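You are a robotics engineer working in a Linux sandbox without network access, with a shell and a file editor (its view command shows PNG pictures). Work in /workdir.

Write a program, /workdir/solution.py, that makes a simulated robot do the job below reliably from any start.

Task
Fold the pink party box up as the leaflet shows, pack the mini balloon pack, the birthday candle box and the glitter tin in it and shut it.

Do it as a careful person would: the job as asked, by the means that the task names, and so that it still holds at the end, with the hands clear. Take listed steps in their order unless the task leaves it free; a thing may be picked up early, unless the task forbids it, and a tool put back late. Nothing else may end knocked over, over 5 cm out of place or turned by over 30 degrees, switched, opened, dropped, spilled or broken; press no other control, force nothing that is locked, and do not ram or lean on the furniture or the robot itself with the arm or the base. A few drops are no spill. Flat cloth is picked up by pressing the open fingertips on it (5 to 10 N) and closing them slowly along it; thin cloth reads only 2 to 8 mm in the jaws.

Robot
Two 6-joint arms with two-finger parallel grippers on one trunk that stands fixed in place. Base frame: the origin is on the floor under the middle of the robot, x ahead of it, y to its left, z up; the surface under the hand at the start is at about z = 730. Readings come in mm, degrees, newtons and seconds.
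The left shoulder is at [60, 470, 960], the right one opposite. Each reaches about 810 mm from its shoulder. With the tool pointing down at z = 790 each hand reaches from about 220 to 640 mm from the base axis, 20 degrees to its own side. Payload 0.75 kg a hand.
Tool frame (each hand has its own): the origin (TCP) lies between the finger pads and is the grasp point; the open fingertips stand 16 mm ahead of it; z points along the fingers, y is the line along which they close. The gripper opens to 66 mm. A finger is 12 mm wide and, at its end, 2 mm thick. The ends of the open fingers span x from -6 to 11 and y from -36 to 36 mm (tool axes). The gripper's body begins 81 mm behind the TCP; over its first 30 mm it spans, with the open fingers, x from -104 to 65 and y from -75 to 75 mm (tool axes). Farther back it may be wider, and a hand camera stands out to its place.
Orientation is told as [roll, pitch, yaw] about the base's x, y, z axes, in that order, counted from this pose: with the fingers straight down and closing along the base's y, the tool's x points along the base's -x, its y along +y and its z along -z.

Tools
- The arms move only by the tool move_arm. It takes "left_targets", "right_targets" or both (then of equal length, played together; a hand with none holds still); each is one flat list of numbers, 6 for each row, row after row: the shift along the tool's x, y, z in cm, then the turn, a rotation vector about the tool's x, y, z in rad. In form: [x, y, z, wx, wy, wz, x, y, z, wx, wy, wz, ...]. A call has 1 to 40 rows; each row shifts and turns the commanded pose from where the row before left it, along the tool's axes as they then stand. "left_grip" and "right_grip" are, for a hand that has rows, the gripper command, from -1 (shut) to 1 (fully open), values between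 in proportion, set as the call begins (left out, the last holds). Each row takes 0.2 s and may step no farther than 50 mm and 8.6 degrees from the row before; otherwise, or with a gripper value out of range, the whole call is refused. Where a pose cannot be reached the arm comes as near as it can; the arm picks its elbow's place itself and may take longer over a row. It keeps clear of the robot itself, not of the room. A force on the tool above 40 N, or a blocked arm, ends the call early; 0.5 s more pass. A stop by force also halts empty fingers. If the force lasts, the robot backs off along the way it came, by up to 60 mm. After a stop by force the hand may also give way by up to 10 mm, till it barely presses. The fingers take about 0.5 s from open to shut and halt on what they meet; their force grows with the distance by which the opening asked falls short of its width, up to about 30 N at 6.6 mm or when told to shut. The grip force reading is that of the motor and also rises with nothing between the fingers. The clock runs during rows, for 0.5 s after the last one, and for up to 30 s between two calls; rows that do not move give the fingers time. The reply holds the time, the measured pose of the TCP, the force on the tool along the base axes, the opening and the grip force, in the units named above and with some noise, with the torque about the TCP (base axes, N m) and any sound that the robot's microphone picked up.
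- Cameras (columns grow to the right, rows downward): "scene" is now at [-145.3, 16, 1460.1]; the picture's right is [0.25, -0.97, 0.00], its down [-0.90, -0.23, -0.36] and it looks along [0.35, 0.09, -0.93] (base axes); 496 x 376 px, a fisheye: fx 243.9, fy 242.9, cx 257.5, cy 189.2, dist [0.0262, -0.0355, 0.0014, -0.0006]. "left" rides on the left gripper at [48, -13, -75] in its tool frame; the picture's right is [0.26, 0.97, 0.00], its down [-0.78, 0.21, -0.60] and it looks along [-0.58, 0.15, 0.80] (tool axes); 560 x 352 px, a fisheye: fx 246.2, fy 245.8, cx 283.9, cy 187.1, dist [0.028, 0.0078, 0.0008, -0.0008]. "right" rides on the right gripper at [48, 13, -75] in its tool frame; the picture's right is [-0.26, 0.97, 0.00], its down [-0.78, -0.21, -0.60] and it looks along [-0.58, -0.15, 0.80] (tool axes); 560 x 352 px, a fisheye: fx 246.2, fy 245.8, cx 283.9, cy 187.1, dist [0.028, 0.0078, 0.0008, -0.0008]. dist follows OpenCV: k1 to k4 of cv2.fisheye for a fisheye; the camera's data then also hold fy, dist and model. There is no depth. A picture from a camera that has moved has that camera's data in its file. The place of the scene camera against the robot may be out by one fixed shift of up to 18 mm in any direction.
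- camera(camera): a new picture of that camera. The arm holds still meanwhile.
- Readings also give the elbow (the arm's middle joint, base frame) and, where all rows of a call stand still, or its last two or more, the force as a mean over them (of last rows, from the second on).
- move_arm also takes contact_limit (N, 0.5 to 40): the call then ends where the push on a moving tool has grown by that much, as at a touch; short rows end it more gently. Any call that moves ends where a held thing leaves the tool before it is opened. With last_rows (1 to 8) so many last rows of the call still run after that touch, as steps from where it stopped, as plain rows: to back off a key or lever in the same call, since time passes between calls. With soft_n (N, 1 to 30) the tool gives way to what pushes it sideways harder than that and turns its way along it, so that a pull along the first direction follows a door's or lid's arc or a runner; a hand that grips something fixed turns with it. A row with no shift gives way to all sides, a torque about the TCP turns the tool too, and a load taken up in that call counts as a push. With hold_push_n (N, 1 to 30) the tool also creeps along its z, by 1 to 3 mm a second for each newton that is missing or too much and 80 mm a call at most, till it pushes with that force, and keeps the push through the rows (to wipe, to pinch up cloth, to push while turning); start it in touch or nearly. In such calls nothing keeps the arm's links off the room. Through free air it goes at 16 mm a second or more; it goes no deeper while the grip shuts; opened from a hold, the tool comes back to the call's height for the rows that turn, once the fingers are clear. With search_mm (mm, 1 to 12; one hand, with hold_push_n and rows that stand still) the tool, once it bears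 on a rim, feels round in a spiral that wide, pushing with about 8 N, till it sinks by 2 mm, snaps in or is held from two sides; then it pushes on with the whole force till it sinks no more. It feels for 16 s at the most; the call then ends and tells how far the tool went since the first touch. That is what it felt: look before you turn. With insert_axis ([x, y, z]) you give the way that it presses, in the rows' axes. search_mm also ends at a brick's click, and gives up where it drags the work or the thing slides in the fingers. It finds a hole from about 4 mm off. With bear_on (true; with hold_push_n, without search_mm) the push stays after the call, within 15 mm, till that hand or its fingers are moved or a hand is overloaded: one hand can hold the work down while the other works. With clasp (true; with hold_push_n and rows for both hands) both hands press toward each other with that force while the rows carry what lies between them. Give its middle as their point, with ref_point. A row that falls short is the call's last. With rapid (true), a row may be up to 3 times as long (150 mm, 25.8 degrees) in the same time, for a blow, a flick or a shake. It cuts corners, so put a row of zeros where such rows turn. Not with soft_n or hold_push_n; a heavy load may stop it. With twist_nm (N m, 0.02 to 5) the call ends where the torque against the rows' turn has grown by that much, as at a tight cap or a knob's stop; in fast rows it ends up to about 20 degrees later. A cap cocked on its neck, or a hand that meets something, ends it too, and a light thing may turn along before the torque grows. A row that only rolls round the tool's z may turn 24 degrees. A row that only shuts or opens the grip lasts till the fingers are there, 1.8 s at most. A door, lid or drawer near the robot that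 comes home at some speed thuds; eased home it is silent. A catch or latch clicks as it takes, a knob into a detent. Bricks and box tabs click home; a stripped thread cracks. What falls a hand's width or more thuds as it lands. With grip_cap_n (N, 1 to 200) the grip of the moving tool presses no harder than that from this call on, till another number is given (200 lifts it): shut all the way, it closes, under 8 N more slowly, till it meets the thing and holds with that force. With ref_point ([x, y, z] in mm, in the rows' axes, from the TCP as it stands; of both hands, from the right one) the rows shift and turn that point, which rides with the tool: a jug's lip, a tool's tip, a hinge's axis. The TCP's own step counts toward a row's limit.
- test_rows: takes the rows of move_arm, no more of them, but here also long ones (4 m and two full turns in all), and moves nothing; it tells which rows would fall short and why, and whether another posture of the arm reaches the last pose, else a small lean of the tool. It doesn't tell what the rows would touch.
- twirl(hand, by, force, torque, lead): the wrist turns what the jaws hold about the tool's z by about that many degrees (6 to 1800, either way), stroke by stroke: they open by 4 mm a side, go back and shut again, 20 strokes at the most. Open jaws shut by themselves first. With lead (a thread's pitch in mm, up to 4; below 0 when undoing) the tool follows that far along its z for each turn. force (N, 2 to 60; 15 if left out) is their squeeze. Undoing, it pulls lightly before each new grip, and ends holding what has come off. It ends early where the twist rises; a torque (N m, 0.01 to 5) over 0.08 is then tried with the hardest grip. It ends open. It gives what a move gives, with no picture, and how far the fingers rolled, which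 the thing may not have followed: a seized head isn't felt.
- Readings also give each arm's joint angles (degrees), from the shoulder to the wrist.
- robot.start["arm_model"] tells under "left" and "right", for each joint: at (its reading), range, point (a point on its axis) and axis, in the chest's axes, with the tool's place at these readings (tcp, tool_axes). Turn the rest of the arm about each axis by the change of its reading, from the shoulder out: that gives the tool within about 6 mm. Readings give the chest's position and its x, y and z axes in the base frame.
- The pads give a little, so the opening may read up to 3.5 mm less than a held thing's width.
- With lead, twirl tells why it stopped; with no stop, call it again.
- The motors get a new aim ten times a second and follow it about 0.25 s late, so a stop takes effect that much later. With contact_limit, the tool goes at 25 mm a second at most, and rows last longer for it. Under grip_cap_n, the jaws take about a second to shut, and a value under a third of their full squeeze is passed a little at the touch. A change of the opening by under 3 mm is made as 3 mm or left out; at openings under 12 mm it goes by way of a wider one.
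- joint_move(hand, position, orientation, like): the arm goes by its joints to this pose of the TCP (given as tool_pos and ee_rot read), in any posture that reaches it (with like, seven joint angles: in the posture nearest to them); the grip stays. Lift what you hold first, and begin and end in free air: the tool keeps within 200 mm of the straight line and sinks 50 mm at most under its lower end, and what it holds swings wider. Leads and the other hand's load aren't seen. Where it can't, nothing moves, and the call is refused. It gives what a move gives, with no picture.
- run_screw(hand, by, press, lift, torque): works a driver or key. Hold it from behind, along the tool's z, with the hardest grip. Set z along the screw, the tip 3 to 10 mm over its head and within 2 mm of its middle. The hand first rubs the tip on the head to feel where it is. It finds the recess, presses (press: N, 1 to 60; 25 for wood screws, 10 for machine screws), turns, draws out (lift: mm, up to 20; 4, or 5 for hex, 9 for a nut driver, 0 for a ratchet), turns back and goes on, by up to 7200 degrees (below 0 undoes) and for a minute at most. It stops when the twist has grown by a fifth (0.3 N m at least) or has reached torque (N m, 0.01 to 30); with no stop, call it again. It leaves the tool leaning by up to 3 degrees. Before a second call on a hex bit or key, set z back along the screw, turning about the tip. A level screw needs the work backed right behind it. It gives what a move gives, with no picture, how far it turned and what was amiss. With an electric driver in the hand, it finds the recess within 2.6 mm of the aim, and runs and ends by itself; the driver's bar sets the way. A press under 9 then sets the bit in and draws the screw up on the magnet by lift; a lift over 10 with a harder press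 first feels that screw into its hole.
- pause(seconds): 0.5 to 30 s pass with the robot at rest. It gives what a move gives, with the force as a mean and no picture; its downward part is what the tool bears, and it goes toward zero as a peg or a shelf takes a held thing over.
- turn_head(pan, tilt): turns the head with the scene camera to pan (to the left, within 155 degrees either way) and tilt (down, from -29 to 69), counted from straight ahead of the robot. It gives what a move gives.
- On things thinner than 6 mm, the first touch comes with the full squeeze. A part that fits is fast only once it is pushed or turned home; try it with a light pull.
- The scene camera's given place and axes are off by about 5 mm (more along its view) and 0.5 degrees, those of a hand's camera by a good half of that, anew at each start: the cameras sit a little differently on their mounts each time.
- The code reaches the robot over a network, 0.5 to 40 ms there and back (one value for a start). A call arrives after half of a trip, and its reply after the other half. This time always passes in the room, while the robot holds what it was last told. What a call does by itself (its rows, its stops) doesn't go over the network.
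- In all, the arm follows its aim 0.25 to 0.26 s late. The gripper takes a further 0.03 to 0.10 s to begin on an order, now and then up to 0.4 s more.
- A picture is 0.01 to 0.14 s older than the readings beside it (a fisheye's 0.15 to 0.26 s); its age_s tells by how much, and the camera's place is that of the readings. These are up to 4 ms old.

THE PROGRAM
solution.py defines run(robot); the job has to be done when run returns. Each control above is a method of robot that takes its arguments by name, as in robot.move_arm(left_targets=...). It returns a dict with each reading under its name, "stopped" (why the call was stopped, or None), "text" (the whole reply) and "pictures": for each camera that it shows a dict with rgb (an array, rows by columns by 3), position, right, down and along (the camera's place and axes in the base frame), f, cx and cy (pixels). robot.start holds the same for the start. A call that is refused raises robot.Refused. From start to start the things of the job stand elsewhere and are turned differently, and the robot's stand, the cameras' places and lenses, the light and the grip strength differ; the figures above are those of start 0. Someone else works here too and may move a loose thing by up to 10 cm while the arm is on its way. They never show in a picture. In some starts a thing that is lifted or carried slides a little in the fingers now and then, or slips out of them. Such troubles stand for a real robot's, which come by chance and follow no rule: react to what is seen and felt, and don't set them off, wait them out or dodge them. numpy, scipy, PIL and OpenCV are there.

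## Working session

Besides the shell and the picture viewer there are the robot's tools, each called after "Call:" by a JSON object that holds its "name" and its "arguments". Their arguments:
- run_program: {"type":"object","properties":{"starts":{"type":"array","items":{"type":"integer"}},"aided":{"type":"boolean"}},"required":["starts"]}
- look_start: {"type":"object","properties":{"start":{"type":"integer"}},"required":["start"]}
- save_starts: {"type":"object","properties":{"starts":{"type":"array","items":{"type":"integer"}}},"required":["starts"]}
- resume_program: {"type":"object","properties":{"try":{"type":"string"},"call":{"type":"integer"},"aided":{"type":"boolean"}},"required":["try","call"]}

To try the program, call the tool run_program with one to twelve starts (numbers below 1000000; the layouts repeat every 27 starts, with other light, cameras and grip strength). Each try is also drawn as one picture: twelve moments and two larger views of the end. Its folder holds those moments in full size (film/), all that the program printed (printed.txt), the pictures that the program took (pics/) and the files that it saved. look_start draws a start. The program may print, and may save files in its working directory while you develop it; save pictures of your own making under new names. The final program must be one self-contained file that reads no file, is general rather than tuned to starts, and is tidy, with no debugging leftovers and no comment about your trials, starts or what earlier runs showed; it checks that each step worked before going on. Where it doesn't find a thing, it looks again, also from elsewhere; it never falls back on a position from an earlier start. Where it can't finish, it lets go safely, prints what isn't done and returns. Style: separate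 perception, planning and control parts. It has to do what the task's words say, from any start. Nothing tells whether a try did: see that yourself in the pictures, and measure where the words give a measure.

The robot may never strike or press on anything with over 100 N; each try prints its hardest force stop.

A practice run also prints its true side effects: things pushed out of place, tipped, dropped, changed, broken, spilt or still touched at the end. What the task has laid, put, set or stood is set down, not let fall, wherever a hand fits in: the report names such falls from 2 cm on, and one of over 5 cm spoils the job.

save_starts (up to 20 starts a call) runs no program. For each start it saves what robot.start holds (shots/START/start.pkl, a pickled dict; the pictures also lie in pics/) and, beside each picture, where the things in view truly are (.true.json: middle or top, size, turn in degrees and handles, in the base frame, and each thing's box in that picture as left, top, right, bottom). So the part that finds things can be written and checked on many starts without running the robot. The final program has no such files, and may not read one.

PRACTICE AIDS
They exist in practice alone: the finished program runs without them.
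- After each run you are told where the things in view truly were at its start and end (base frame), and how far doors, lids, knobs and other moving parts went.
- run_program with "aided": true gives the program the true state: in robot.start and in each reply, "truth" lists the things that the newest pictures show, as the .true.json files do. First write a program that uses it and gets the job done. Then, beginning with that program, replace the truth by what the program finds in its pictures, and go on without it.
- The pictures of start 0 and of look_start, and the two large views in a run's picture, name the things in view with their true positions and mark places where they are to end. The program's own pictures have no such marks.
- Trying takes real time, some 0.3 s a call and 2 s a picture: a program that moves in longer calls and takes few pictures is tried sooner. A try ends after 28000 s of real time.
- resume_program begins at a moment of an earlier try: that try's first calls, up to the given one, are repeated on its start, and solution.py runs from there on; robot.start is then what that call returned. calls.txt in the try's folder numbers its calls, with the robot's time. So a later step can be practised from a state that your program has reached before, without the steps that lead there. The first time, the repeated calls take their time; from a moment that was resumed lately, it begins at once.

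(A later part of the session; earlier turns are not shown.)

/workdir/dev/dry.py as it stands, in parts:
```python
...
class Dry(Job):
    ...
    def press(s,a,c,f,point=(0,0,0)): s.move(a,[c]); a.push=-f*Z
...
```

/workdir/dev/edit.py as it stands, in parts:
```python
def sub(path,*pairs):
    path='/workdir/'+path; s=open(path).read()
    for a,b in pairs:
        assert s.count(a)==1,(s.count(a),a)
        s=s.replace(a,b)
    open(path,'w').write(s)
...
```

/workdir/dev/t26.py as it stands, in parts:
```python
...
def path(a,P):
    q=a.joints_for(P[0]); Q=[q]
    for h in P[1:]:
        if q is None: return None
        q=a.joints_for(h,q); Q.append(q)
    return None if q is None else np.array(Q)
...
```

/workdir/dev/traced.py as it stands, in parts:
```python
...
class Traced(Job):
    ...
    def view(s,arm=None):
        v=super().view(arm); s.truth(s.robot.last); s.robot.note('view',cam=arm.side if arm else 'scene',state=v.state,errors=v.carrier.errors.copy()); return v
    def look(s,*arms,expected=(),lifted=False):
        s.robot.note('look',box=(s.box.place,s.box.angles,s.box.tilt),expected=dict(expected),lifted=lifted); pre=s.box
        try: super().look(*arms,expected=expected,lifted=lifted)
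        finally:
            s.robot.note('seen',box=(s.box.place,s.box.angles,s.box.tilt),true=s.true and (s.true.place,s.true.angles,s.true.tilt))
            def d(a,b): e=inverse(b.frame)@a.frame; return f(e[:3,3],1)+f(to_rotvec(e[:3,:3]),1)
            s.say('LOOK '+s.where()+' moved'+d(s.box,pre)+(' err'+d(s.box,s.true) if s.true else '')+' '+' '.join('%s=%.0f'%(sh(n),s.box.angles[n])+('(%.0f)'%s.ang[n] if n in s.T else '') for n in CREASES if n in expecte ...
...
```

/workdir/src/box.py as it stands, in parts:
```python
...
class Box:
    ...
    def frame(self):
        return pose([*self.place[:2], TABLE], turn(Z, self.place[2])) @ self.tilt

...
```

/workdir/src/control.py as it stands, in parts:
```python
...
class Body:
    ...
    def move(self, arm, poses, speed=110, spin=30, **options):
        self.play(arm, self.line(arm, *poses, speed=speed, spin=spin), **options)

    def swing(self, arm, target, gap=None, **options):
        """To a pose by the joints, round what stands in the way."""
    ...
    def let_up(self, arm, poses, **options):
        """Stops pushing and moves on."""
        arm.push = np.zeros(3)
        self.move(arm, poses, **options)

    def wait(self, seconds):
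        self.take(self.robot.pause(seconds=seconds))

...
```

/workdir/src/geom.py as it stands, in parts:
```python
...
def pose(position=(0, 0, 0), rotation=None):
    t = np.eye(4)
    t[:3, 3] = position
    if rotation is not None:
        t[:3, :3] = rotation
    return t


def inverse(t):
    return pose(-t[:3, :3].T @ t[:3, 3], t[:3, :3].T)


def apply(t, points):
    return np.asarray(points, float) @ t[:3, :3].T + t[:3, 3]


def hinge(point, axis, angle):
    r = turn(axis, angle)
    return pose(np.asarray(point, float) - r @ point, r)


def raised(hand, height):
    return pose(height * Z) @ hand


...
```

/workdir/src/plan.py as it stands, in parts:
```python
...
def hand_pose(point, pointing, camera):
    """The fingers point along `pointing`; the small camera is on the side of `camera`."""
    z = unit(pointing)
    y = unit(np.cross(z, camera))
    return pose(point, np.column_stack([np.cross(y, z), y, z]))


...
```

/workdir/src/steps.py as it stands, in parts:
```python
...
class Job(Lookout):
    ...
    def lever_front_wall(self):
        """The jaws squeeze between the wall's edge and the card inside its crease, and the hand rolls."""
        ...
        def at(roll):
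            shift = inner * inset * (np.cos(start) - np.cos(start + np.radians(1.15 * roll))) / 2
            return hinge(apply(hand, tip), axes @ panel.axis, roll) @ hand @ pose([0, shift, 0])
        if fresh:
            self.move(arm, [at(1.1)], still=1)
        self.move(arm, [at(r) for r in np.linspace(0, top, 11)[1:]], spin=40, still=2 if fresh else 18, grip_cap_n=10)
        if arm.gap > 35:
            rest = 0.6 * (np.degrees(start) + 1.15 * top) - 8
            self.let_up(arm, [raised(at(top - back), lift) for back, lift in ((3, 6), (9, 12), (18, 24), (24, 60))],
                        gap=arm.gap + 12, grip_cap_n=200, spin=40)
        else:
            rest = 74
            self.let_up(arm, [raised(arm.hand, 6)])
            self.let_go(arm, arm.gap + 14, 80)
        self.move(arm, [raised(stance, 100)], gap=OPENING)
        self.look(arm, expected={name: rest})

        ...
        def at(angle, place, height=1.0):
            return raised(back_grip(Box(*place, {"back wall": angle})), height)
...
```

```bash
cd /workdir; for r in 080_start31 080_start49 080_start32 078_start41 077_start38 077_start41; do echo "--- $r"; grep -n -A14 "== lever_front_wall" runs/$r/trace.txt | grep -v approach | cut -c1-170 | head -24; done
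```

```text
--- 080_start31
34:70 104s == lever_front_wall
37-75 110s lever_front_wall:80<raise_long_walls l [-67 -5 31] e[-1 -0 0] g65.9 F[2 2 3] 
38-76 111s press<lever_front_wall:81<raise_long_walls l [-70 -6 10] e[-0 -1 1] g65.9 F[-5 3 3] 
39-77 112s press<lever_front_wall:81<raise_long_walls l [-66 -5 3] e[0 -0 2] g65.9 F[-8 0 11] 
40-78 113s press<lever_front_wall:81<raise_long_walls l [-66 -4 3] e[0 -0 2] g65.9 F[-7 2 31] 
41-79 113s press<lever_front_wall:81<raise_long_walls l [-66 -4 3] e[0 -0 0] g65.9 F[-6 2 24] 
42-80 115s lever_front_wall:83<raise_long_walls l [-64 -4 3] e[2 0 0] g58.1 F[6 -1 19]  box[369 238 -15 0]
43-81 117s lever_front_wall:91<raise_long_walls l [-64 -4 4] e[-0 0 -0] g58.0 F[-4 3 19] 
44-82 120s lever_front_wall:92<raise_long_walls l [-50 -4 25] e[1 0 0] g50.0 F[-11 4 29] fw=67
45-83 121s lever_front_wall:95<raise_long_walls l [-51 -4 30] e[-0 1 -1] g61.9 F[6 -3 -8] fw=31 box[369 239 -15 76]
46-84 123s lever_front_wall:101<raise_long_walls l [-52 -4 29] e[-2 1 -0] g65.9 F[1 -3 -9]  box[356 242 -15 132]
47-86 124s lever_front_wall:102<raise_long_walls  box[352 243 -15 134]
48-87 124s LOOK lever_front_wall:102<raise_long_walls moved[-10.2 0.1 -0.0][-0.0 0.0 -0.5] err[-118.1 -3.9 -64.2][-0.3 67.4 -0.9] fw=62(31)
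--- 080_start49
35:71 106s == lever_front_wall
38-76 112s lever_front_wall:80<raise_long_walls l [-66 -0 32] e[-1 -0 1] g66.1 F[2 0 3] 
39-77 113s press<lever_front_wall:81<raise_long_walls l [-68 1 9] e[0 -1 0] g66.1 F[-6 2 3] 
40-78 114s press<lever_front_wall:81<raise_long_walls l [-65 2 2] e[0 2 0] g66.1 F[-9 1 9] 
41-79 115s press<lever_front_wall:81<raise_long_walls l [-65 2 2] e[-0 2 0] g66.1 F[-6 2 22] 
42-80 116s lever_front_wall:83<raise_long_walls l [-64 2 2] e[2 -0 0] g58.8 F[8 1 19] 
43-81 118s lever_front_wall:91<raise_long_walls l [-64 1 3] e[0 -1 0] g57.4 F[-4 0 17] 
44-82 120s lever_front_wall:92<raise_long_walls l [-50 1 23] e[1 -1 -1] g49.6 F[-14 -1 28] fw=67
45-83 122s lever_front_wall:95<raise_long_walls l [-52 1 28] e[-1 2 -1] g61.6 F[7 0 -8] fw=31 box[357 226 -39 77]
46-84 124s lever_front_wall:101<raise_long_walls l [-53 0 28] e[-1 0 1] g65.8 F[1 0 -8]  box[345 231 -39 134]
47-86 125s lever_front_wall:102<raise_long_walls  box[342 233 -39 136]
48-87 125s LOOK lever_front_wall:102<raise_long_walls moved[-2.1 -3.6 0.0][-0.0 -0.0 -0.4] err[-116.5 -1.8 -73.6][-0.3 67.3 -0.2] fw=53(31)
49-87 125s == raise_front_wall
--- 080_start32
34:70 108s == lever_front_wall
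37-75 113s lever_front_wall:80<raise_long_walls l [-68 3 31] e[-0 0 -1] g66.0 F[2 -2 4] 
38-76 114s press<lever_front_wall:81<raise_long_walls l [-67 5 9] e[1 -1 -0] g66.0 F[-5 7 4] 
39-77 115s press<lever_front_wall:81<raise_long_walls l [-66 1 2] e[2 -1 1] g66.0 F[-2 3 3] 
40-78 116s press<lever_front_wall:81<raise_long_walls l [-67 1 2] e[1 -1 0] g65.7 F[-2 2 16] 
41-79 118s lever_front_wall:83<raise_long_walls l [-65 2 2] e[3 0 -0] g59.5 F[5 -2 19] 
42-80 119s lever_front_wall:91<raise_long_walls l [-65 2 3] e[0 0 -0] g59.1 F[-3 1 20] 
43-81 122s lever_front_wall:92<raise_long_walls l [-52 2 24] e[-1 -0 -0] g48.5 F[-13 10 28] fw=68
44-82 124s lever_front_wall:95<raise_long_walls l [-52 0 29] e[-0 -1 -1] g60.6 F[6 -7 -8] fw=32 box[422 232 7 76]
45-83 126s lever_front_wall:101<raise_long_walls l [-52 0 31] e[0 -2 -0] g65.7 F[-0 -6 -8]  box[408 230 7 135]
46-85 127s lever_front_wall:102<raise_long_walls 
47-86 127s LOOK lever_front_wall:102<raise_long_walls moved[67.1 65.2 0.0][0.0 0.0 -28.7] err[-89.9 70.0 -133.3][-16.1 65.7 -25.6] fw=1(32)
48:86 127s == lever_front_wall
55-98 135s CLEAR the box does not stay in its place
56-99 136s back_out:527<clear_hands r [179 -492 81] e[2 0 0] g66.0 F[-6 -2 -1] 
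57-100 137s back_out:528<clear_hands r [179 -492 82] e[3 0 0] g66.0 F[-5 -1 -1] 
58-101 138s back_out:527<clear_hands l [-51 1 34] e[2 -0 -1] g65.7 F[-2 -0 10]  box[514 306 -19 83]
59-102 139s back_out:528<clear_hands l [-51 1 34] e[0 0 -1] g65.7 F[-4 0 -3]  box[513 307 -19 90]
60-103 140s park<clear_hands:520 r [157 -495 77] e[1 -0 0] g66.0 F[3 2 0] 
61-104 144s park<clear_hands:520 l [-50 -3 32] e[-0 0 2] g65.7 F[1 -8 3]  box[327 448 91 312]
62-105 145s find_box 
--- 078_start41
--- 077_start38
35:71 105s == lever_front_wall
38-76 110s lever_front_wall:78<raise_long_walls l [-79 31 32] e[-1 0 1] g65.9 F[2 0 3] 
39-77 111s press<lever_front_wall:79<raise_long_walls l [-78 34 10] e[1 -0 1] g65.9 F[-4 5 5] 
40-78 112s press<lever_front_wall:79<raise_long_walls l [-78 32 2] e[-0 1 0] g65.9 F[-7 7 11] 
41-79 113s press<lever_front_wall:79<raise_long_walls l [-78 32 2] e[-0 1 0] g65.9 F[-5 6 23] 
42-80 115s lever_front_wall:81<raise_long_walls l [-76 32 2] e[3 -0 -0] g59.2 F[6 -2 17]  box[362 233 -1 0]
43-81 116s lever_front_wall:89<raise_long_walls l [-75 32 3] e[0 0 0] g59.2 F[-4 2 20] 
44-82 119s lever_front_wall:90<raise_long_walls l [-65 32 26] e[-2 0 -0] g52.5 F[-11 5 30] fw=58
45-83 120s lever_front_wall:91<raise_long_walls l [-73 32 20] e[-3 0 -0] g51.7 F[2 -0 27] fw=40
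46-84 122s lever_front_wall:94<raise_long_walls l [-75 32 80] e[-4 1 0] g63.6 F[-1 -1 -5] fw=27 box[365 233 -1 0]
47-85 124s lever_front_wall:99<raise_long_walls l [-78 30 102] e[-0 -0 0] g63.6 F[6 -5 -3] 
48-87 125s lever_front_wall:100<raise_long_walls 
49-88 125s LOOK lever_front_wall:100<raise_long_walls moved[0.3 0.8 0.0][-0.0 -0.0 0.1] err[1.1 1.4 -0.3][-0.0 0.3 0.3] fw=27(27)
50:88 125s == lever_front_wall
53-93 128s lever_front_wall:78<raise_long_walls l [-70 32 58] e[2 1 1] g63.6 F[2 -0 4] 
54-94 129s press<lever_front_wall:79<raise_long_walls l [-73 33 10] e[1 -1 0] g63.6 F[-4 5 4] 
55-95 130s press<lever_front_wall:79<raise_long_walls l [-73 32 2] e[0 1 0] g63.4 F[-5 6 7] 
56-96 130s press<lever_front_wall:79<raise_long_walls l [-73 32 2] e[0 1 0] g63.2 F[1 -0 17] 
57-97 133s lever_front_wall:81<raise_long_walls l [-69 32 2] e[3 1 0] g42.0 F[7 -3 13] fw=37 box[359 234 -1 0]
58-98 139s lever_front_wall:90<raise_long_walls l [-50 33 5] e[7 1 -11] g2.3 F[-5 2 10] fw=131 box[356 234 -1 -0]
59-99 140s lever_front_wall:91<raise_long_walls l [-50 33 5] e[6 2 -8] g2.3 F[11 -4 6] fw=117 box[351 236 -1 -0]
60-100 141s lever_front_wall:97<raise_long_walls l [-50 33 5] e[-0 0 -4] g2.1 F[-5 1 -1] 
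61-101 143s let_go<lever_front_wall:98<raise_long_walls l [-58 33 9] e[0 0 -2] g16.4 F[1 -0 -6] fw=85 box[395 235 -1 55]
62-102 144s lever_front_wall:99<raise_long_walls l [-101 28 99] e[1 -1 -2] g65.7 F[6 -4 -3] fw=73 box[393 235 -1 0]
--- 077_start41
44:83 115s == lever_front_wall
47-88 120s lever_front_wall:78<raise_long_walls l [-83 27 32] e[-0 -0 1] g66.0 F[2 -1 4] 
48-89 121s press<lever_front_wall:79<raise_long_walls l [-82 29 9] e[1 -2 0] g66.0 F[-3 6 3] 
49-90 122s press<lever_front_wall:79<raise_long_walls l [-83 27 2] e[0 -0 1] g66.0 F[-4 6 6] 
50-91 123s press<lever_front_wall:79<raise_long_walls l [-83 27 2] e[0 -0 1] g66.0 F[-1 4 20] 
51-92 124s press<lever_front_wall:79<raise_long_walls l [-83 27 2] e[0 -0 -0] g65.7 F[0 2 20] 
52-93 126s lever_front_wall:81<raise_long_walls l [-82 27 2] e[1 0 -0] g58.4 F[5 -4 17]  box[407 230 9 0]
53-94 127s lever_front_wall:89<raise_long_walls l [-82 27 3] e[0 0 0] g58.4 F[-4 4 20] 
54-95 130s lever_front_wall:90<raise_long_walls l [-68 27 26] e[1 -0 0] g54.8 F[-10 8 29] fw=60
55-96 132s lever_front_wall:91<raise_long_walls l [-78 27 20] e[-2 -0 -0] g52.1 F[-2 2 25] fw=38
56-97 133s lever_front_wall:94<raise_long_walls l [-82 28 23] e[-5 -0 -2] g64.0 F[2 -2 -5] fw=25 box[409 230 9 54]
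57-98 135s lever_front_wall:99<raise_long_walls l [-81 28 25] e[-1 -1 -0] g64.0 F[2 -6 -6]  box[405 230 10 132]
58-100 136s lever_front_wall:100<raise_long_walls 
--
60:101 136s == lever_front_wall
63-106 140s lever_front_wall:78<raise_long_walls l [-82 27 24] e[0 2 -1] g64.0 F[-4 6 7] fw=29 box[505 221 11 38]
64-107 141s press<lever_front_wall:79<raise_long_walls l [-82 27 24] e[0 -0 -0] g64.0 F[-2 7 7] 
65-108 142s press<lever_front_wall:79<raise_long_walls l [-85 27 20] e[2 -2 1] g64.0 F[1 3 4]  box[510 218 11 28]
66-109 143s press<lever_front_wall:79<raise_long_walls l [-85 27 19] e[2 -3 -0] g63.4 F[9 -1 15] 
67-110 145s lever_front_wall:81<raise_long_walls l [-81 27 16] e[-2 -0 0] g53.5 F[14 -4 16] low=3 box[501 216 10 24]
68-111 146s lever_front_wall:89<raise_long_walls l [-81 27 16] e[0 0 -0] g53.5 F[4 3 19] 
69-111 146s CLEAR the left arm does not reach [429. 230. 754.]
70-112 147s back_out:525<clear_hands r [-97 -337 329] e[0 -0 0] g66.0 F[-3 0 -4] 
71-113 148s back_out:526<clear_hands r [-97 -337 329] e[0 -0 0] g66.0 F[-3 -1 -3] row=3
```

```bash
cd /workdir; cat src/room.py; cat dev/base.py; cat dev/pics.py; ls runs/080_start31 runs/080_start31/film | head -50
```

```text
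from kinematics import *
from box import *

# ---------------------------------------------------------------------------
# Planning: room for the arms
# ---------------------------------------------------------------------------


def lofted(sections, spacing):
    """Points on the skin of a body given by its cross sections (z, x from, x to, y from, y to)."""
    points = []
    for a, b in zip(sections, sections[1:]):
        for z, x0, x1, y0, y1 in np.linspace(a, b, int(abs(a[0] - b[0]) / spacing) + 2):
            xs, ys = (np.linspace(lo, hi, int((hi - lo) / spacing) + 2) for lo, hi in ((x0, x1), (y0, y1)))
            points += [(x, y, z) for x in xs for y in ys if x in (x0, x1) or y in (y0, y1)]
    return np.array(points)


FINGER = lofted([(0, -3.5, 6, 0, 2), (-20, -11, 11, 1.7, 10), (-60, -26, 22, 5, 24), (-88, -31, 25, 6, 28)], 10)
PALM = np.vstack([lofted(part, 14) for part in (
    [(-88, -24, 15, -76, 76), (-116, -24, 15, -76, 76)],
    [(-95, 15, 63, -25, 25), (-118, 15, 63, -25, 25)],
    [(-110, -40, 25, -20, 20), (-160, -40, 25, -25, 25), (-245, -32, 32, -32, 32)],
    [(-113, -105, -75, -24, 24), (-145, -120, -40, -24, 24), (-163, -100, -40, -24, 24)])])


def hand_points(gap):
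    finger = FINGER + [0, gap / 2, 0]
    return np.vstack([finger, finger * [1, -1, 1], PALM])


def arm_points(arm, q, gap):
    """Points on the hand and the forearm."""
    joints = arm.chain.links(q)[1]
    forearm = np.linspace(joints[4], joints[2], 12)[:, None] + 32 * np.vstack([np.eye(3), -np.eye(3)])
    return np.vstack([apply(arm.hand_at(q), hand_points(gap)), forearm.reshape(-1, 3)])


def box_points(box):
    return np.vstack([apply(frame, PANELS[name].grid) for name, frame in box.frames().items()])


def room_left(points):
    """How far points stay from the table, the robot's own platform, the leaflet, the goods and the shelf."""
    x, y, h = points[:, 0], points[:, 1], points[:, 2] - TABLE

    def outside(*distances):
        return np.linalg.norm(np.maximum(distances, 0), axis=0).min()
    return min(h.min(), outside(x - 177, h - 107), outside(490 + 0.3 * h - x, 350 - y, h - 230),
               outside(y - 8, h - 26), outside(560 - x, y + 330))


def free_way(arm, other, box, end, gap, margin=22.0):
    """Joint positions to pass on the way to `end`: the first of some ways that keeps clear, or else the clearest."""
    things = cKDTree(box_points(box))
    neighbour = cKDTree(arm_points(other, other.aim, other.gap))

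    def clearance(q):
        points = arm_points(arm, q, gap)
        return min(things.query(points, distance_upper_bound=60)[0].min(), room_left(points),
                   neighbour.query(points, distance_upper_bound=80)[0].min() - 15)

    def above(q, height, back):
        return arm.joints_for(raised(backed(arm.hand_at(q), back), height), q)

    wanted = min(margin, clearance(arm.aim) - 2, clearance(end) - 2)
    ways = [[end]]
    for height, back in ((60, 0), (0, 60), (60, 60), (130, 0), (130, 60), (200, 0)):
        first, last = above(arm.aim, height, back), above(end, height, back)
        ways += [[first, end], [last, end], [first, last, end]]
    best = -np.inf, [end]
    for way in ways:
        if any(q is None for q in way):
            continue
        least = np.inf
        for a, b in zip([arm.aim] + way, way):
            for q in np.linspace(a, b, int(np.abs(b - a).max() / 4) + 3)[1:]:
                least = min(least, clearance(q))
                if least < best[0]:
                    break
        if least >= wanted:
            return way
        if least > best[0]:
            best = least, way
    if best[0] < min(wanted, -5):
        raise Trouble(f"the {arm.side} arm has no free way")
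    return best[1]


def way_out(arm, other, box):
    """How near the other arm a hand comes as it backs out of the box, and the pose at which it is out."""
    things, neighbour = cKDTree(box_points(box)), cKDTree(arm_points(other, other.joints, other.gap))
    hand, q, nearest = arm.hand, arm.joints, np.inf
    for distance in range(0, 120, 10):
        q = arm.joints_for(backed(arm.hand, distance), q)
        if q is None:
            break
        hand, points = arm.hand_at(q), arm_points(arm, q, arm.gap)
        nearest = min(nearest, neighbour.query(points)[0].min())
        if things.query(points)[0].min() > 25 and hand[2, 3] > TABLE + 50:
            break
    return nearest, hand
import numpy as np, pickle
from scipy.spatial.transform import Rotation as Ro
R0=np.diag([-1.,1,-1])
def rot(rpy): return Ro.from_euler('xyz',rpy,degrees=True).as_matrix()@R0
def rpy(R): return Ro.from_matrix(R@R0).as_euler('xyz',degrees=True)
def Rx(a): return Ro.from_euler('x',a,degrees=True).as_matrix()
def Ry(a): return Ro.from_euler('y',a,degrees=True).as_matrix()
def Rz(a): return Ro.from_euler('z',a,degrees=True).as_matrix()
class Logged:
    """Wraps the robot, keeps every call and reply in log.pkl"""
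    def __init__(s,robot):
        s._r=robot; s.start=robot.start; s.Refused=robot.Refused; s.f=open('log.pkl','wb'); s.tag=''; s.n=0
        s._put('start',{},robot.start)
    def _put(s,name,k,o):
        o=dict(o); s.last=o
        pickle.dump((s.n,s.tag,name,k,o),s.f); s.f.flush(); s.n+=1
    def note(s,name,**k):
        pickle.dump((s.n-1,s.tag,'note:'+name,k,{}),s.f); s.f.flush()
    def __getattr__(s,name):
        def call(**k):
            o=getattr(s._r,name)(**k); s._put(name,k,o); return o
        return call
def readlog(path):
    out=[]
    with open(path+'/log.pkl','rb') as f:
        while True:
            try: out.append(pickle.load(f))
            except EOFError: return out
class Arm:
    def __init__(s,robot,side):
        s.r=robot;s.side=side
        s.p=np.array(robot.start[side+'_tool_pos'],float); s.R=rot(robot.start[side+'_ee_rot'])
    def go(s,p,R=None,step=30,still=0,**k):
        p=np.array(p,float); R=s.R if R is None else R
        rv=Ro.from_matrix(s.R.T@R).as_rotvec()
        n=int(max(1,np.ceil(np.linalg.norm(p-s.p)/step),np.ceil(np.linalg.norm(rv)/0.14)))
        rows=[];Rc=s.R.copy()
        for i in range(n):
            rows+=list(Rc.T@(p-s.p)/n/10)+list(rv/n)
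            Rc=Rc@Ro.from_rotvec(rv/n).as_matrix()
        rows+=[0]*6*still
        if 'grip' in k: k[s.side+'_grip']=k.pop('grip')
        o=s.r.move_arm(**{s.side+'_targets':[float(x) for x in rows]},**k)
        s.p=p;s.R=R
        s.r.note('cmd',side=s.side,p=p,R=R)
        return o
"""pics.py RUN call call ... : pictures of the log with the estimated box drawn -> v/a.png"""
import sys,glob; sys.path[:0]=['/workdir/dev','/workdir/src']
from base import readlog
import cv2,numpy as np
run=glob.glob('/workdir/runs/%s*'%sys.argv[1])[0]; L=readlog(run); base=int(open(run+'/trace.txt').readline().split()[0]); ims=[]
P={n+base:(k['camera'],o['pictures'][k['camera']]['rgb']) for n,tag,name,k,o in L if name=='camera'}
for c in map(int,sys.argv[2:]):
    n=min(P,key=lambda k:abs(k-c)); cam,im=P[n]; im=im[...,::-1]
    im=cv2.resize(im[80:256,110:390],None,fx=2,fy=2,interpolation=cv2.INTER_CUBIC) if cam=='scene' else im.copy()
    cv2.putText(im,'%d %s'%(n,cam),(5,20),0,.6,(255,255,255),2); ims.append(im)
if len(ims)%2 and len(ims)>1: ims.append(0*ims[0])
cv2.imwrite('/workdir/v/a.png',np.vstack([np.hstack(ims[i:i+2]) for i in range(0,len(ims),2)]))
runs/080_start31:
calls.txt
film
film.png
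log.pkl
pics
printed.txt
solution.py
states.pkl
trace.txt

runs/080_start31/film:
00_0s.png
01_17s.png
02_40s.png
03_56s.png
04_78s.png
05_92s.png
06_103s.png
07_121s.png
08_133s.png
09_152s.png
10_171s.png
11_187s.png
```

```bash
cd /workdir; sed -n '/== lever_front_wall/,$p' runs/080_start52/trace.txt | cut -c1-180 | head -70; cat dev/edit.py
```

```text
71 105s == lever_front_wall
72 109s swing<approach:34<lever_front_wall l [-67 -2 46] e[1 1 -1] g65.9 F[1 0 3] 
75 110s LOOK approach:35<lever_front_wall moved[0.4 -0.6 0.0][-0.0 -0.0 -0.1] err[2.6 -1.7 -0.3][0.0 0.1 0.1] 
76 111s lever_front_wall:80<raise_long_walls l [-67 -2 30] e[0 1 -1] g65.9 F[0 -1 4] 
77 112s press<lever_front_wall:81<raise_long_walls l [-71 -3 8] e[0 -1 -1] g65.9 F[-2 8 4] 
78 113s press<lever_front_wall:81<raise_long_walls l [-68 -4 2] e[-0 -1 1] g65.9 F[-2 7 3] 
79 113s press<lever_front_wall:81<raise_long_walls l [-67 -4 1] e[0 -1 -0] g65.9 F[-1 3 19] 
80 115s lever_front_wall:83<raise_long_walls l [-66 -4 1] e[3 -0 -0] g61.0 F[2 -0 25]  box[414 228 31 -0]
81 117s lever_front_wall:91<raise_long_walls l [-65 -3 2] e[0 0 -0] g60.0 F[-2 9 25] 
82 120s lever_front_wall:92<raise_long_walls l [-51 -4 23] e[1 -0 -0] g50.9 F[-6 11 28] fw=69
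83 122s lever_front_wall:95<raise_long_walls l [-52 -5 30] e[-3 1 -1] g62.7 F[2 -9 -7] fw=32 box[411 228 32 74]
84 123s lever_front_wall:101<raise_long_walls l [-53 -5 31] e[-1 -1 1] g65.8 F[-2 -10 -4]  box[401 222 34 133]
86 124s lever_front_wall:102<raise_long_walls 
87 124s LOOK lever_front_wall:102<raise_long_walls moved[66.6 27.1 -0.0][0.0 -0.0 -1.3] err[-90.0 26.1 -132.8][0.3 67.6 -2.2] fw=-18(32)
87 124s == lever_front_wall
88 126s swing<approach:34<lever_front_wall l [-57 -4 28] e[-1 1 -0] g65.9 F[3 -2 1] fw=38 box[450 284 31 57]
91 127s LOOK approach:35<lever_front_wall moved[19.9 -0.6 -0.0][0.0 -0.0 0.6] err[-25.5 -4.1 -59.3][1.0 52.7 0.1] fw=-18(38)
92 128s swing<approach:34<lever_front_wall l [-57 -4 27] e[-0 0 -0] g65.8 F[0 7 5]  box[468 294 32 58]
95 129s LOOK approach:35<lever_front_wall moved[10.8 2.1 0.0][0.0 0.0 0.1] err[-33.0 -0.7 -52.6][0.9 53.1 -0.3] fw=-9(37)
96 130s lever_front_wall:80<raise_long_walls l [-58 -3 17] e[0 0 1] g65.9 F[-3 6 4] fw=32 box[479 301 30 13]
97 131s press<lever_front_wall:81<raise_long_walls l [-62 -3 12] e[1 -0 -0] g65.8 F[-3 7 4] 
98 132s press<lever_front_wall:81<raise_long_walls l [-62 -3 7] e[0 -2 4] g65.9 F[-5 9 11] fw=26 bw=6 box[482 299 31 9]
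99 133s press<lever_front_wall:81<raise_long_walls l [-63 -3 3] e[-0 -2 1] g66.1 F[-2 3 21] fw=17 bw=11 box[482 300 31 4]
100 134s press<lever_front_wall:81<raise_long_walls l [-63 -3 3] e[-0 -2 -0] g66.1 F[1 -1 19] 
101 135s lever_front_wall:83<raise_long_walls l [-63 -3 3] e[2 0 -0] g65.3 F[5 -3 18] 
102 137s lever_front_wall:91<raise_long_walls l [-63 -3 3] e[-0 0 -0] g63.8 F[0 -0 18] 
103 140s lever_front_wall:92<raise_long_walls l [-48 -3 23] e[1 -1 -5] g46.7 F[-5 6 19] fw=86
104 142s lever_front_wall:95<raise_long_walls l [-47 -4 30] e[-1 0 1] g58.7 F[5 -7 -8] fw=41 bw=-0 box[477 298 31 82]
105 143s lever_front_wall:101<raise_long_walls l [-48 -4 32] e[-1 -0 1] g65.8 F[-1 -8 -7]  box[467 294 32 132]
107 144s lever_front_wall:102<raise_long_walls 
108 144s LOOK lever_front_wall:102<raise_long_walls moved[11.2 1.2 0.0][-0.0 0.0 1.5] err[-109.6 0.4 -82.1][1.7 67.4 0.9] fw=43(41)
108 144s == lever_front_wall
109 146s swing<approach:34<lever_front_wall l [-48 -4 32] e[-0 0 0] g65.8 F[-2 -8 -6]  box[462 329 34 116]
112 147s LOOK approach:35<lever_front_wall moved[0.6 2.8 -0.0][0.0 -0.0 0.1] err[-99.4 -29.9 -64.6][1.0 67.3 -0.0] 
113 148s lever_front_wall:80<raise_long_walls l [-47 -3 32] e[1 1 2] g65.8 F[4 -2 1]  box[460 331 33 103]
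114 149s press<lever_front_wall:81<raise_long_walls l [-56 -9 10] e[0 -1 1] g65.8 F[-3 7 4]  box[455 344 41 1]
115 150s press<lever_front_wall:81<raise_long_walls l [-55 -13 2] e[-1 -1 0] g65.9 F[-2 4 8]  box[453 348 44 0]
116 151s press<lever_front_wall:81<raise_long_walls l [-55 -13 2] e[-0 -1 0] g65.8 F[-3 4 22] 
117 153s lever_front_wall:83<raise_long_walls l [-50 -15 2] e[5 -0 0] g46.1 F[5 -5 18] fw=58 box[447 345 43 -0]
118 159s lever_front_wall:92<raise_long_walls l [-32 -18 9] e[4 -1 -5] g15.4 F[-4 6 19] fw=139 lfe=-9 rfe=-9
119 160s lever_front_wall:99<raise_long_walls l [-33 -18 10] e[1 -1 1] g15.8 F[8 -8 -8]  box[448 346 43 6]
120 166s let_go<lever_front_wall:100<raise_long_walls l [-36 -18 16] e[-1 0 1] g30.2 F[-9 11 4] fw=122 lfe=0 rfe=0 box[499 379 43 56]
121 169s lever_front_wall:101<raise_long_walls l [-43 -16 31] e[-1 -1 1] g65.9 F[-2 -8 -6] fw=78 box[449 344 52 122]
123 170s lever_front_wall:102<raise_long_walls  box[448 344 55 123]
124 170s LOOK lever_front_wall:102<raise_long_walls moved[73.5 67.8 -0.0][0.0 0.0 12.0] err[-72.5 29.9 -137.5][13.1 66.1 2.7] fw=15(78)
124 170s == lever_front_wall
125 171s swing<approach:34<lever_front_wall l [-41 -17 33] e[1 1 -0] g65.9 F[4 -1 1]  box[462 426 68 84]
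128 172s LOOK approach:35<lever_front_wall moved[27.0 51.3 -0.0][-0.0 0.0 9.9] err[-54.3 6.8 -86.3][11.7 66.5 0.6] fw=12(78)
129 174s swing<approach:34<lever_front_wall l [-41 -17 33] e[-0 0 1] g65.9 F[-4 -7 -6]  box[443 470 77 83]
132 175s LOOK approach:35<lever_front_wall moved[24.0 45.6 -0.0][-0.0 0.0 9.3] err[-55.1 0.7 -84.6][11.1 66.6 -0.1] fw=11(78)
133 176s swing<approach:34<lever_front_wall l [-42 -17 34] e[-1 1 -0] g65.9 F[-4 -7 -5]  box[420 507 86 82]
136 177s LOOK approach:35<lever_front_wall moved[-2.7 23.1 -0.0][0.0 0.0 0.2] err[-68.7 -20.5 -59.1][5.8 67.2 -7.6] fw=12(78)
136 177s CLEAR the box does not stay in its place
137 178s back_out:527<clear_hands l [-41 -17 34] e[-0 1 0] g65.9 F[-5 -8 -4] 
138 179s back_out:528<clear_hands l [-41 -17 34] e[-0 1 0] g65.9 F[-5 -7 -4] 
139 180s back_out:527<clear_hands r [-89 -215 648] e[1 -0 -0] g65.9 F[-5 1 -1] 
140 181s back_out:528<clear_hands r [-89 -215 648] e[1 -1 -0] g65.9 F[-5 1 -1] 
141 183s park<clear_hands:520 l [-42 -17 35] e[-1 -1 2] g65.9 F[-3 0 -3]  box[308 446 111 300]
142 184s park<clear_hands:520 r [-280 21 528] e[0 -0 1] g65.9 F[3 -2 1] 
143 185s find_box 
145 186s find_box 
147 188s find_box 
148 188s CLEAR the box is not to be seen
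149 189s back_out:527<clear_hands l [-42 -17 35] e[1 -0 2] g65.9 F[-3 3 -4]  box[308 444 111 303]
150 190s back_out:528<clear_hands l [-42 -17 35] e[1 -1 3] g65.9 F[-3 3 -4] 
151 191s back_out:527<clear_hands r [-283 25 524] e[-0 1 -0] g65.9 F[3 -0 1] 
152 192s back_out:528<clear_hands r [-283 24 525] e[-0 1 -0] g65.9 F[3 -0 0] 
153 193s park<clear_hands:520 l [-42 -17 35] e[-1 0 2] g65.9 F[-0 -7 3] 
154 193s park<clear_hands:520 r [-284 20 528] e[-2 0 1] g65.9 F[-5 7 7]  box[307 447 112 300]
155 195s find_box 
def sub(path,*pairs):
    path='/workdir/'+path; s=open(path).read()
    for a,b in pairs:
        assert s.count(a)==1,(s.count(a),a)
        s=s.replace(a,b)
    open(path,'w').write(s)
def between(path,a,b,new):
    path='/workdir/'+path; s=open(path).read(); i=s.index(a); j=s.index(b,i) if b else len(s)
    open(path,'w').write(s[:i]+new+s[j:])
```

```bash
cd /workdir; python3 - <<'E'
import sys; sys.path.insert(0,'dev')
from edit import *
sub('src/steps.py',
("""            shift = inner * inset * (np.cos(start) - np.cos(start + np.radians(1.15 * roll))) / 2
            return hinge(apply(hand, tip), axes @ panel.axis, roll) @ hand @ pose([0, shift, 0])
""","""            shift = inner * inset * (np.cos(start) - np.cos(start + np.radians(1.15 * roll))) / 2
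            rolled = hinge(apply(hand, tip), axes @ panel.axis, roll) @ hand @ pose([0, shift, 0])
            return raised(rolled, 2 * np.sin(np.radians(roll)) ** 2)
"""),
("""            self.let_up(arm, [raised(at(top - back), lift) for back, lift in ((3, 6), (9, 12), (18, 24), (24, 60))],
                        gap=arm.gap + 12, grip_cap_n=200, spin=40)
""","""            self.let_up(arm, [raised(at(top), 7)], gap=arm.gap + 3, grip_cap_n=200)
            self.move(arm, [raised(at(top - back), lift) for back, lift in ((6, 20), (24, 60))], gap=arm.gap + 8, spin=40)
"""))
E
cat > solution.py <<'E'
import sys; sys.path.insert(0,'/workdir/dev')
from traced import *
def run(robot):
    j=Traced(robot,resume=('080_start31',70))
    j.lever_front_wall()
    if j.box.angles['front wall']<50: j.lever_front_wall()
E
```

```text
(no output)
```

Call:
{"name": "resume_program", "arguments": {"try": "080_start31", "call": 70, "aided": true}}

```text
start 31: the program ran to its end; ended at 125 s after 18 calls; force stops 0; side effects: partybox is still touched; picture: runs/081_start31/film.png
truly, at the start (base frame, mm): pink party box middle [366.0, 293.0, 731.0], turned -107.0 degrees; mini balloon pack middle [505.0, -31.0, 747.0], turned -20.0 degrees; pink party box inside top [370.0, 292.0, 733.0], turned -107.0 degrees; birthday candle box middle [435.0, -185.0, 747.0], turned -27.0 degrees; glitter tin middle [470.0, -108.0, 747.0], turned -24.0 degrees; pink party box back wall middle [442.0, 270.0, 731.0], turned to -0.0 degrees (shut 90.0, open 0.0); pink party box left back ear middle [470.0, 368.0, 731.0], turned to 0.0 degrees (shut 90.0, open 0.0); pink party box left outer wall middle [399.0, 399.0, 731.0], turned to -0.0 degrees (shut 90.0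, open 0.0); pink party box lid middle [516.0, 247.0, 731.0], turned to -0.0 degrees (shut 90.0, open 0.0); pink party box left lid wing middle [543.0, 335.0, 731.0], turned to 0.0 degrees (shut 90.0, open 0.0); pink party box left wall top middle [408.0, 428.0, 731.0], turned to -0.0 degrees (shut 90.0, open 0.0); goods board middle [470.0, -108.0, 734.0], turned -24.0 degrees; pink party box left inner wall middle [416.0, 457.0, 731.0], turned to -0.0 degrees (shut 90.0, open 0.0); pink party box right back ear middle [411.0, 172.0, 731.0], turned to 0.0 degrees (shut 90.0, open 0.0); pink party box front wall middle [291.0, 316.0, 731.0], turned to 0.0 degrees (shut 90.0, open 0.0); pink party box left front ear middle [322.0, 413.0, 731.0], turned to -0.0 degrees (shut 90.0, open 0.0)
truly, at the end (base frame, mm): pink party box middle [352.0, 244.0, 865.0], turned -106.0 degrees; mini balloon pack middle [505.0, -31.0, 747.0], turned -20.0 degrees; pink party box inside top [352.0, 244.0, 869.0], turned -106.0 degrees; birthday candle box middle [435.0, -185.0, 747.0], turned -27.0 degrees; glitter tin middle [470.0, -108.0, 747.0], turned -24.0 degrees; pink party box front wall middle [312.0, 254.0, 801.0], turned to 30.1 degrees (shut 90.0, open 0.0); pink party box right front ear middle [285.0, 156.0, 803.0], turned to 0.0 degrees (shut 90.0, open 0.0); pink party box left front ear middle [340.0, 353.0, 801.0], turned to 0.0 degrees (shut 90.0, open 0.0); pink party box right outer wall middle [322.0, 137.0, 866.0], turned to 0.1 degrees (shut 90.0, open 0.0); pink party box back wall middle [382.0, 237.0, 938.0], turned to -0.3 degrees (shut 90.0, open 0.0); pink party box left outer wall middle [382.0, 351.0, 864.0], turned to -0.0 degrees (shut 90.0,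 open 0.0); pink party box right wall top middle [314.0, 107.0, 867.0], turned to -0.1 degrees (shut 90.0, open 0.0); pink party box right back ear middle [353.0, 138.0, 938.0], turned to 0.1 degrees (shut 90.0, open 0.0); pink party box right inner wall middle [306.0, 79.0, 867.0], turned to -0.0 degrees (shut 90.0, open 0.0); pink party box left inner wall middle [398.0, 410.0, 863.0], turned to -0.0 degrees (shut 90.0, open 0.0); pink party box lid middle [411.0, 229.0, 1009.0], turned to -0.1 degrees (shut 90.0, open 0.0)
truly, parts that move: pink party box back wall turns from 90 (shut) to 0 (open) degrees: -0 at the start, -0.3 to 0.2 on the way, -0.3 at the end; pink party box left back ear turns from 90 (shut) to 0 (open) degrees: 0 at the start, 0 to 0.1 on the way, 0.1 at the end; pink party box left outer wall turns from 90 (shut) to 0 (open) degrees: -0 at the start, -0 to 0.9 on the way, -0 at the end; pink party box lid turns from 90 (shut) to 0 (open) degrees: -0 at the start, -0.1 to -0 on the way, -0.1 at the end; pink party box left lid wing turns from 90 (shut) to 0 (open) degrees: 0 at the start, 0 to 0 on the way, -0 at the end; pink party box left wall top turns from 90 (shut) to 0 (open) degrees: -0 at the start, -0 to -0 on the way, -0 at the end; pink party box left inner wall turns from 90 (shut) to 0 (open) degrees: -0 at the start, -0 to -0 on the way, -0 at the end; pink party box right back ear turns from 90 (shut) to 0 (open) degrees: 0 at the start, 0 to 0.1 on the way, 0.1 at the end
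```

```bash
cd /workdir; cut -c1-180 runs/081_start31/trace.txt; cat runs/081_start31/printed.txt | tail -5
```

```text
70 104s == lever_front_wall
71 108s swing<approach:34<lever_front_wall l [-67 -4 45] e[-0 -0 -1] g65.9 F[6 -3 -3]  box[371 237 -16 0]
74 109s LOOK approach:35<lever_front_wall moved[0.3 -0.6 0.0][-0.0 0.0 -0.0] err[4.2 -3.6 -0.3][0.1 -0.1 -0.5] 
75 110s lever_front_wall:80 l [-67 -5 32] e[-1 -1 1] g65.9 F[2 -1 3] 
76 111s press<lever_front_wall:81 l [-69 -6 10] e[0 -0 1] g65.9 F[-6 2 3] 
77 112s press<lever_front_wall:81 l [-66 -5 3] e[0 -1 2] g65.9 F[-6 3 14] 
78 112s press<lever_front_wall:81 l [-66 -5 3] e[0 -1 2] g65.9 F[-10 3 29] 
79 113s press<lever_front_wall:81 l [-66 -5 3] e[0 -1 -0] g65.9 F[-8 2 25] 
80 115s lever_front_wall:83 l [-65 -5 3] e[3 0 0] g58.1 F[6 -1 19] 
81 116s lever_front_wall:92 l [-64 -4 4] e[0 0 0] g57.4 F[-3 2 19] 
82 120s lever_front_wall:93 l [-51 -4 25] e[1 1 -1] g49.8 F[-11 5 27] fw=66
83 121s lever_front_wall:96 l [-50 -5 27] e[-3 1 1] g52.8 F[5 -2 -6] fw=30 box[367 239 -15 10]
84 122s lever_front_wall:97 l [-51 -5 29] e[-1 -0 -1] g60.8 F[6 -3 -9]  box[368 238 -15 77]
85 124s lever_front_wall:102 l [-53 -5 29] e[-2 0 -0] g65.7 F[2 -3 -9]  box[357 242 -14 133]
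87 125s lever_front_wall:103  box[353 244 -14 135]
88 125s LOOK lever_front_wall:103 moved[-9.6 -10.3 -0.0][-0.0 0.0 0.2] err[-119.6 -13.6 -64.0][0.4 67.6 -0.8] fw=62(30)
```

```bash
cd /workdir; cat > solution.py <<'E'
import sys; sys.path.insert(0,'/workdir/dev')
from traced import *
def run(robot):
    j=Traced(robot,resume=('080_start31',70)); a=j.left
    def stance(roll):
        h=j.box.frame@hand_pose([-10-33,0,CARD],-Z,Y); tip=apply(j.box.frame,[-10,0,CARD])
        return hinge(tip,j.box.frame[:3,:3]@PANELS['front wall'].axis,roll)@h
    j.swing(a,raised(stance(8),40),gap=66); j.look(a)
    for F in (8,12,16,20,25,30):
      for roll in (8,30,55):
        s=stance(roll); inner=np.sign(s[:3,1]@j.box.frame[:3,0]); pt=(1.2,inner*33,0)
        j.move(a,[raised(s,20)]); j.press(a,s,F,pt); j.wait(1)
        z=apply(inverse(j.true.frame)@a.hand,pt); f0=a.force.copy()
        j.let_up(a,[raised(a.hand,20)]); j.view()
        print(F,roll,z,f0,'box z %.1f'%(j.true.frame[2,3]-TABLE),j.ang['front wall'])
        if j.true.frame[2,3]-TABLE>3: return
E
```

```text
(no output)
```

Call:
{"name": "resume_program", "arguments": {"try": "080_start31", "call": 70, "aided": true}}

```text
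start 31: the program ran to its end; ended at 130 s after 28 calls; force stops 0; side effects: partybox is still touched; picture: runs/082_start31/film.png
truly, at the start (base frame, mm): pink party box middle [366.0, 293.0, 731.0], turned -107.0 degrees; mini balloon pack middle [505.0, -31.0, 747.0], turned -20.0 degrees; pink party box inside top [370.0, 292.0, 733.0], turned -107.0 degrees; birthday candle box middle [435.0, -185.0, 747.0], turned -27.0 degrees; glitter tin middle [470.0, -108.0, 747.0], turned -24.0 degrees; pink party box back wall middle [442.0, 270.0, 731.0], turned to -0.0 degrees (shut 90.0, open 0.0); pink party box left back ear middle [470.0, 368.0, 731.0], turned to 0.0 degrees (shut 90.0, open 0.0); pink party box left outer wall middle [399.0, 399.0, 731.0], turned to -0.0 degrees (shut 90.0, open 0.0); pink party box lid middle [516.0, 247.0, 731.0], turned to -0.0 degrees (shut 90.0, open 0.0); pink party box left lid wing middle [543.0, 335.0, 731.0], turned to 0.0 degrees (shut 90.0, open 0.0); pink party box left wall top middle [408.0, 428.0, 731.0], turned to -0.0 degrees (shut 90.0, open 0.0); goods board middle [470.0, -108.0, 734.0], turned -24.0 degrees; pink party box left inner wall middle [416.0, 457.0, 731.0], turned to -0.0 degrees (shut 90.0, open 0.0); pink party box right back ear middle [411.0, 172.0, 731.0], turned to 0.0 degrees (shut 90.0, open 0.0); pink party box front wall middle [291.0, 316.0, 731.0], turned to 0.0 degrees (shut 90.0, open 0.0); pink party box left front ear middle [322.0, 413.0, 731.0], turned to -0.0 degrees (shut 90.0, open 0.0)
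truly, at the end (base frame, mm): pink party box middle [373.0, 236.0, 752.0], turned -106.0 degrees; mini balloon pack middle [505.0, -31.0, 747.0], turned -20.0 degrees; pink party box inside top [377.0, 235.0, 754.0], turned -106.0 degrees; birthday candle box middle [435.0, -185.0, 747.0], turned -27.0 degrees; glitter tin middle [470.0, -108.0, 747.0], turned -24.0 degrees; pink party box front wall middle [298.0, 258.0, 747.0], turned to 0.1 degrees (shut 90.0, open 0.0); pink party box back wall middle [449.0, 215.0, 757.0], turned to -0.1 degrees (shut 90.0, open 0.0); pink party box right outer wall middle [343.0, 130.0, 755.0], turned to 0.1 degrees (shut 90.0, open 0.0); pink party box left outer wall middle [404.0, 343.0, 750.0], turned to 0.5 degrees (shut 90.0, open 0.0); pink party box right front ear middle [271.0, 159.0, 750.0], turned to 0.0 degrees (shut 90.0, open 0.0); pink party box left front ear middle [327.0, 356.0, 745.0], turned to 0.5 degrees (shut 90.0, open 0.0); pink party box right back ear middle [420.0, 117.0, 759.0], turned to 0.1 degrees (shut 90.0, open 0.0); pink party box right wall top middle [334.0, 100.0, 755.0], turned to -0.1 degrees (shut 90.0, open 0.0); pink party box left back ear middle [476.0, 314.0, 755.0], turned to 0.3 degrees (shut 90.0, open 0.0); pink party box left wall top middle [412.0, 373.0, 750.0], turned to 0.0 degrees (shut 90.0, open 0.0); pink party box right inner wall middle [326.0, 71.0, 756.0], turned to 0.0 degrees (shut 90.0, open 0.0)
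truly, parts that move: pink party box back wall turns from 90 (shut) to 0 (open) degrees: -0 at the start, -0.1 to 0.1 on the way, -0.1 at the end; pink party box left back ear turns from 90 (shut) to 0 (open) degrees: 0 at the start, 0 to 0.3 on the way, 0.3 at the end; pink party box left outer wall turns from 90 (shut) to 0 (open) degrees: -0 at the start, -0 to 0.9 on the way, 0.5 at the end; pink party box lid turns from 90 (shut) to 0 (open) degrees: -0 at the start, -0.1 to -0 on the way, -0.1 at the end; pink party box left lid wing turns from 90 (shut) to 0 (open) degrees: 0 at the start, 0 to 0 on the way, 0 at the end; pink party box left wall top turns from 90 (shut) to 0 (open) degrees: -0 at the start, -0 to -0 on the way, 0 at the end; pink party box left inner wall turns from 90 (shut) to 0 (open) degrees: -0 at the start, -0 to -0 on the way, -0 at the end; pink party box right back ear turns from 90 (shut) to 0 (open) degrees: 0 at the start, 0 to 0.1 on the way, 0.1 at the end
8 8 [-4.8 -2.7  4.5] [-7.4  4.8 12.9] box z -0.0 0.1
8 30 [-5.6 -2.7  5.2] [-0.2 -1.1 10. ] box z 0.3 0.1
8 55 [-5.8 -3.1  4.4] [ 1.1 -2.1 13.4] box z 20.9 0.1
```

```bash
cd /workdir; cat > solution.py <<'E'
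import sys; sys.path.insert(0,'/workdir/dev')
from traced import *
def run(robot):
    j=Traced(robot,resume=('080_start31',70)); a=j.left
    def stance(roll,y=0):
        B=j.box.frame
        h=B@hand_pose([-10-33,y,CARD],-Z,Y); tip=apply(B,[-10,y,CARD])
        return hinge(tip,B[:3,:3]@PANELS['front wall'].axis,roll)@h
    j.swing(a,raised(stance(8),40),gap=66); j.look(a)
    inner=np.sign(stance(0)[:3,1]@j.box.frame[:3,0]); pt=np.array([1.2,inner*33,0])
    def rollto(r0,r1):
        h=a.goal; ax=j.box.frame[:3,:3]@PANELS['front wall'].axis
        j.move(a,[hinge(apply(h,pt),ax,r)@h for r in np.linspace(0,r1-r0,6)[1:]],still=1)
    def tip(): return apply(inverse(j.true.frame)@a.hand,pt)
    def lift(tag):
        z=tip(); f0=a.force.copy(); h=a.hand
        j.let_up(a,[raised(a.hand,15)]); st=j.true.frame[2,3]-TABLE
        print(tag,z,f0,'box z %.1f'%st,tip()); return st>3,h
    for F,top in ((18,35),(18,40),(18,45),(18,50),(18,55),(10,45),(10,50)):
        j.move(a,[raised(stance(10),20)]); j.press(a,stance(10),F,pt); print('at10',tip()); rollto(10,top)
        stuck,h=lift('F%d top %d'%(F,top)); r=top
        while stuck and r>5:
            a.push=-F*Z; j.move(a,[h],still=1); rollto(r,r-8); r-=8
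            stuck,h=lift('   back %d'%r)
        if stuck: return
E
```

```text
(no output)
```

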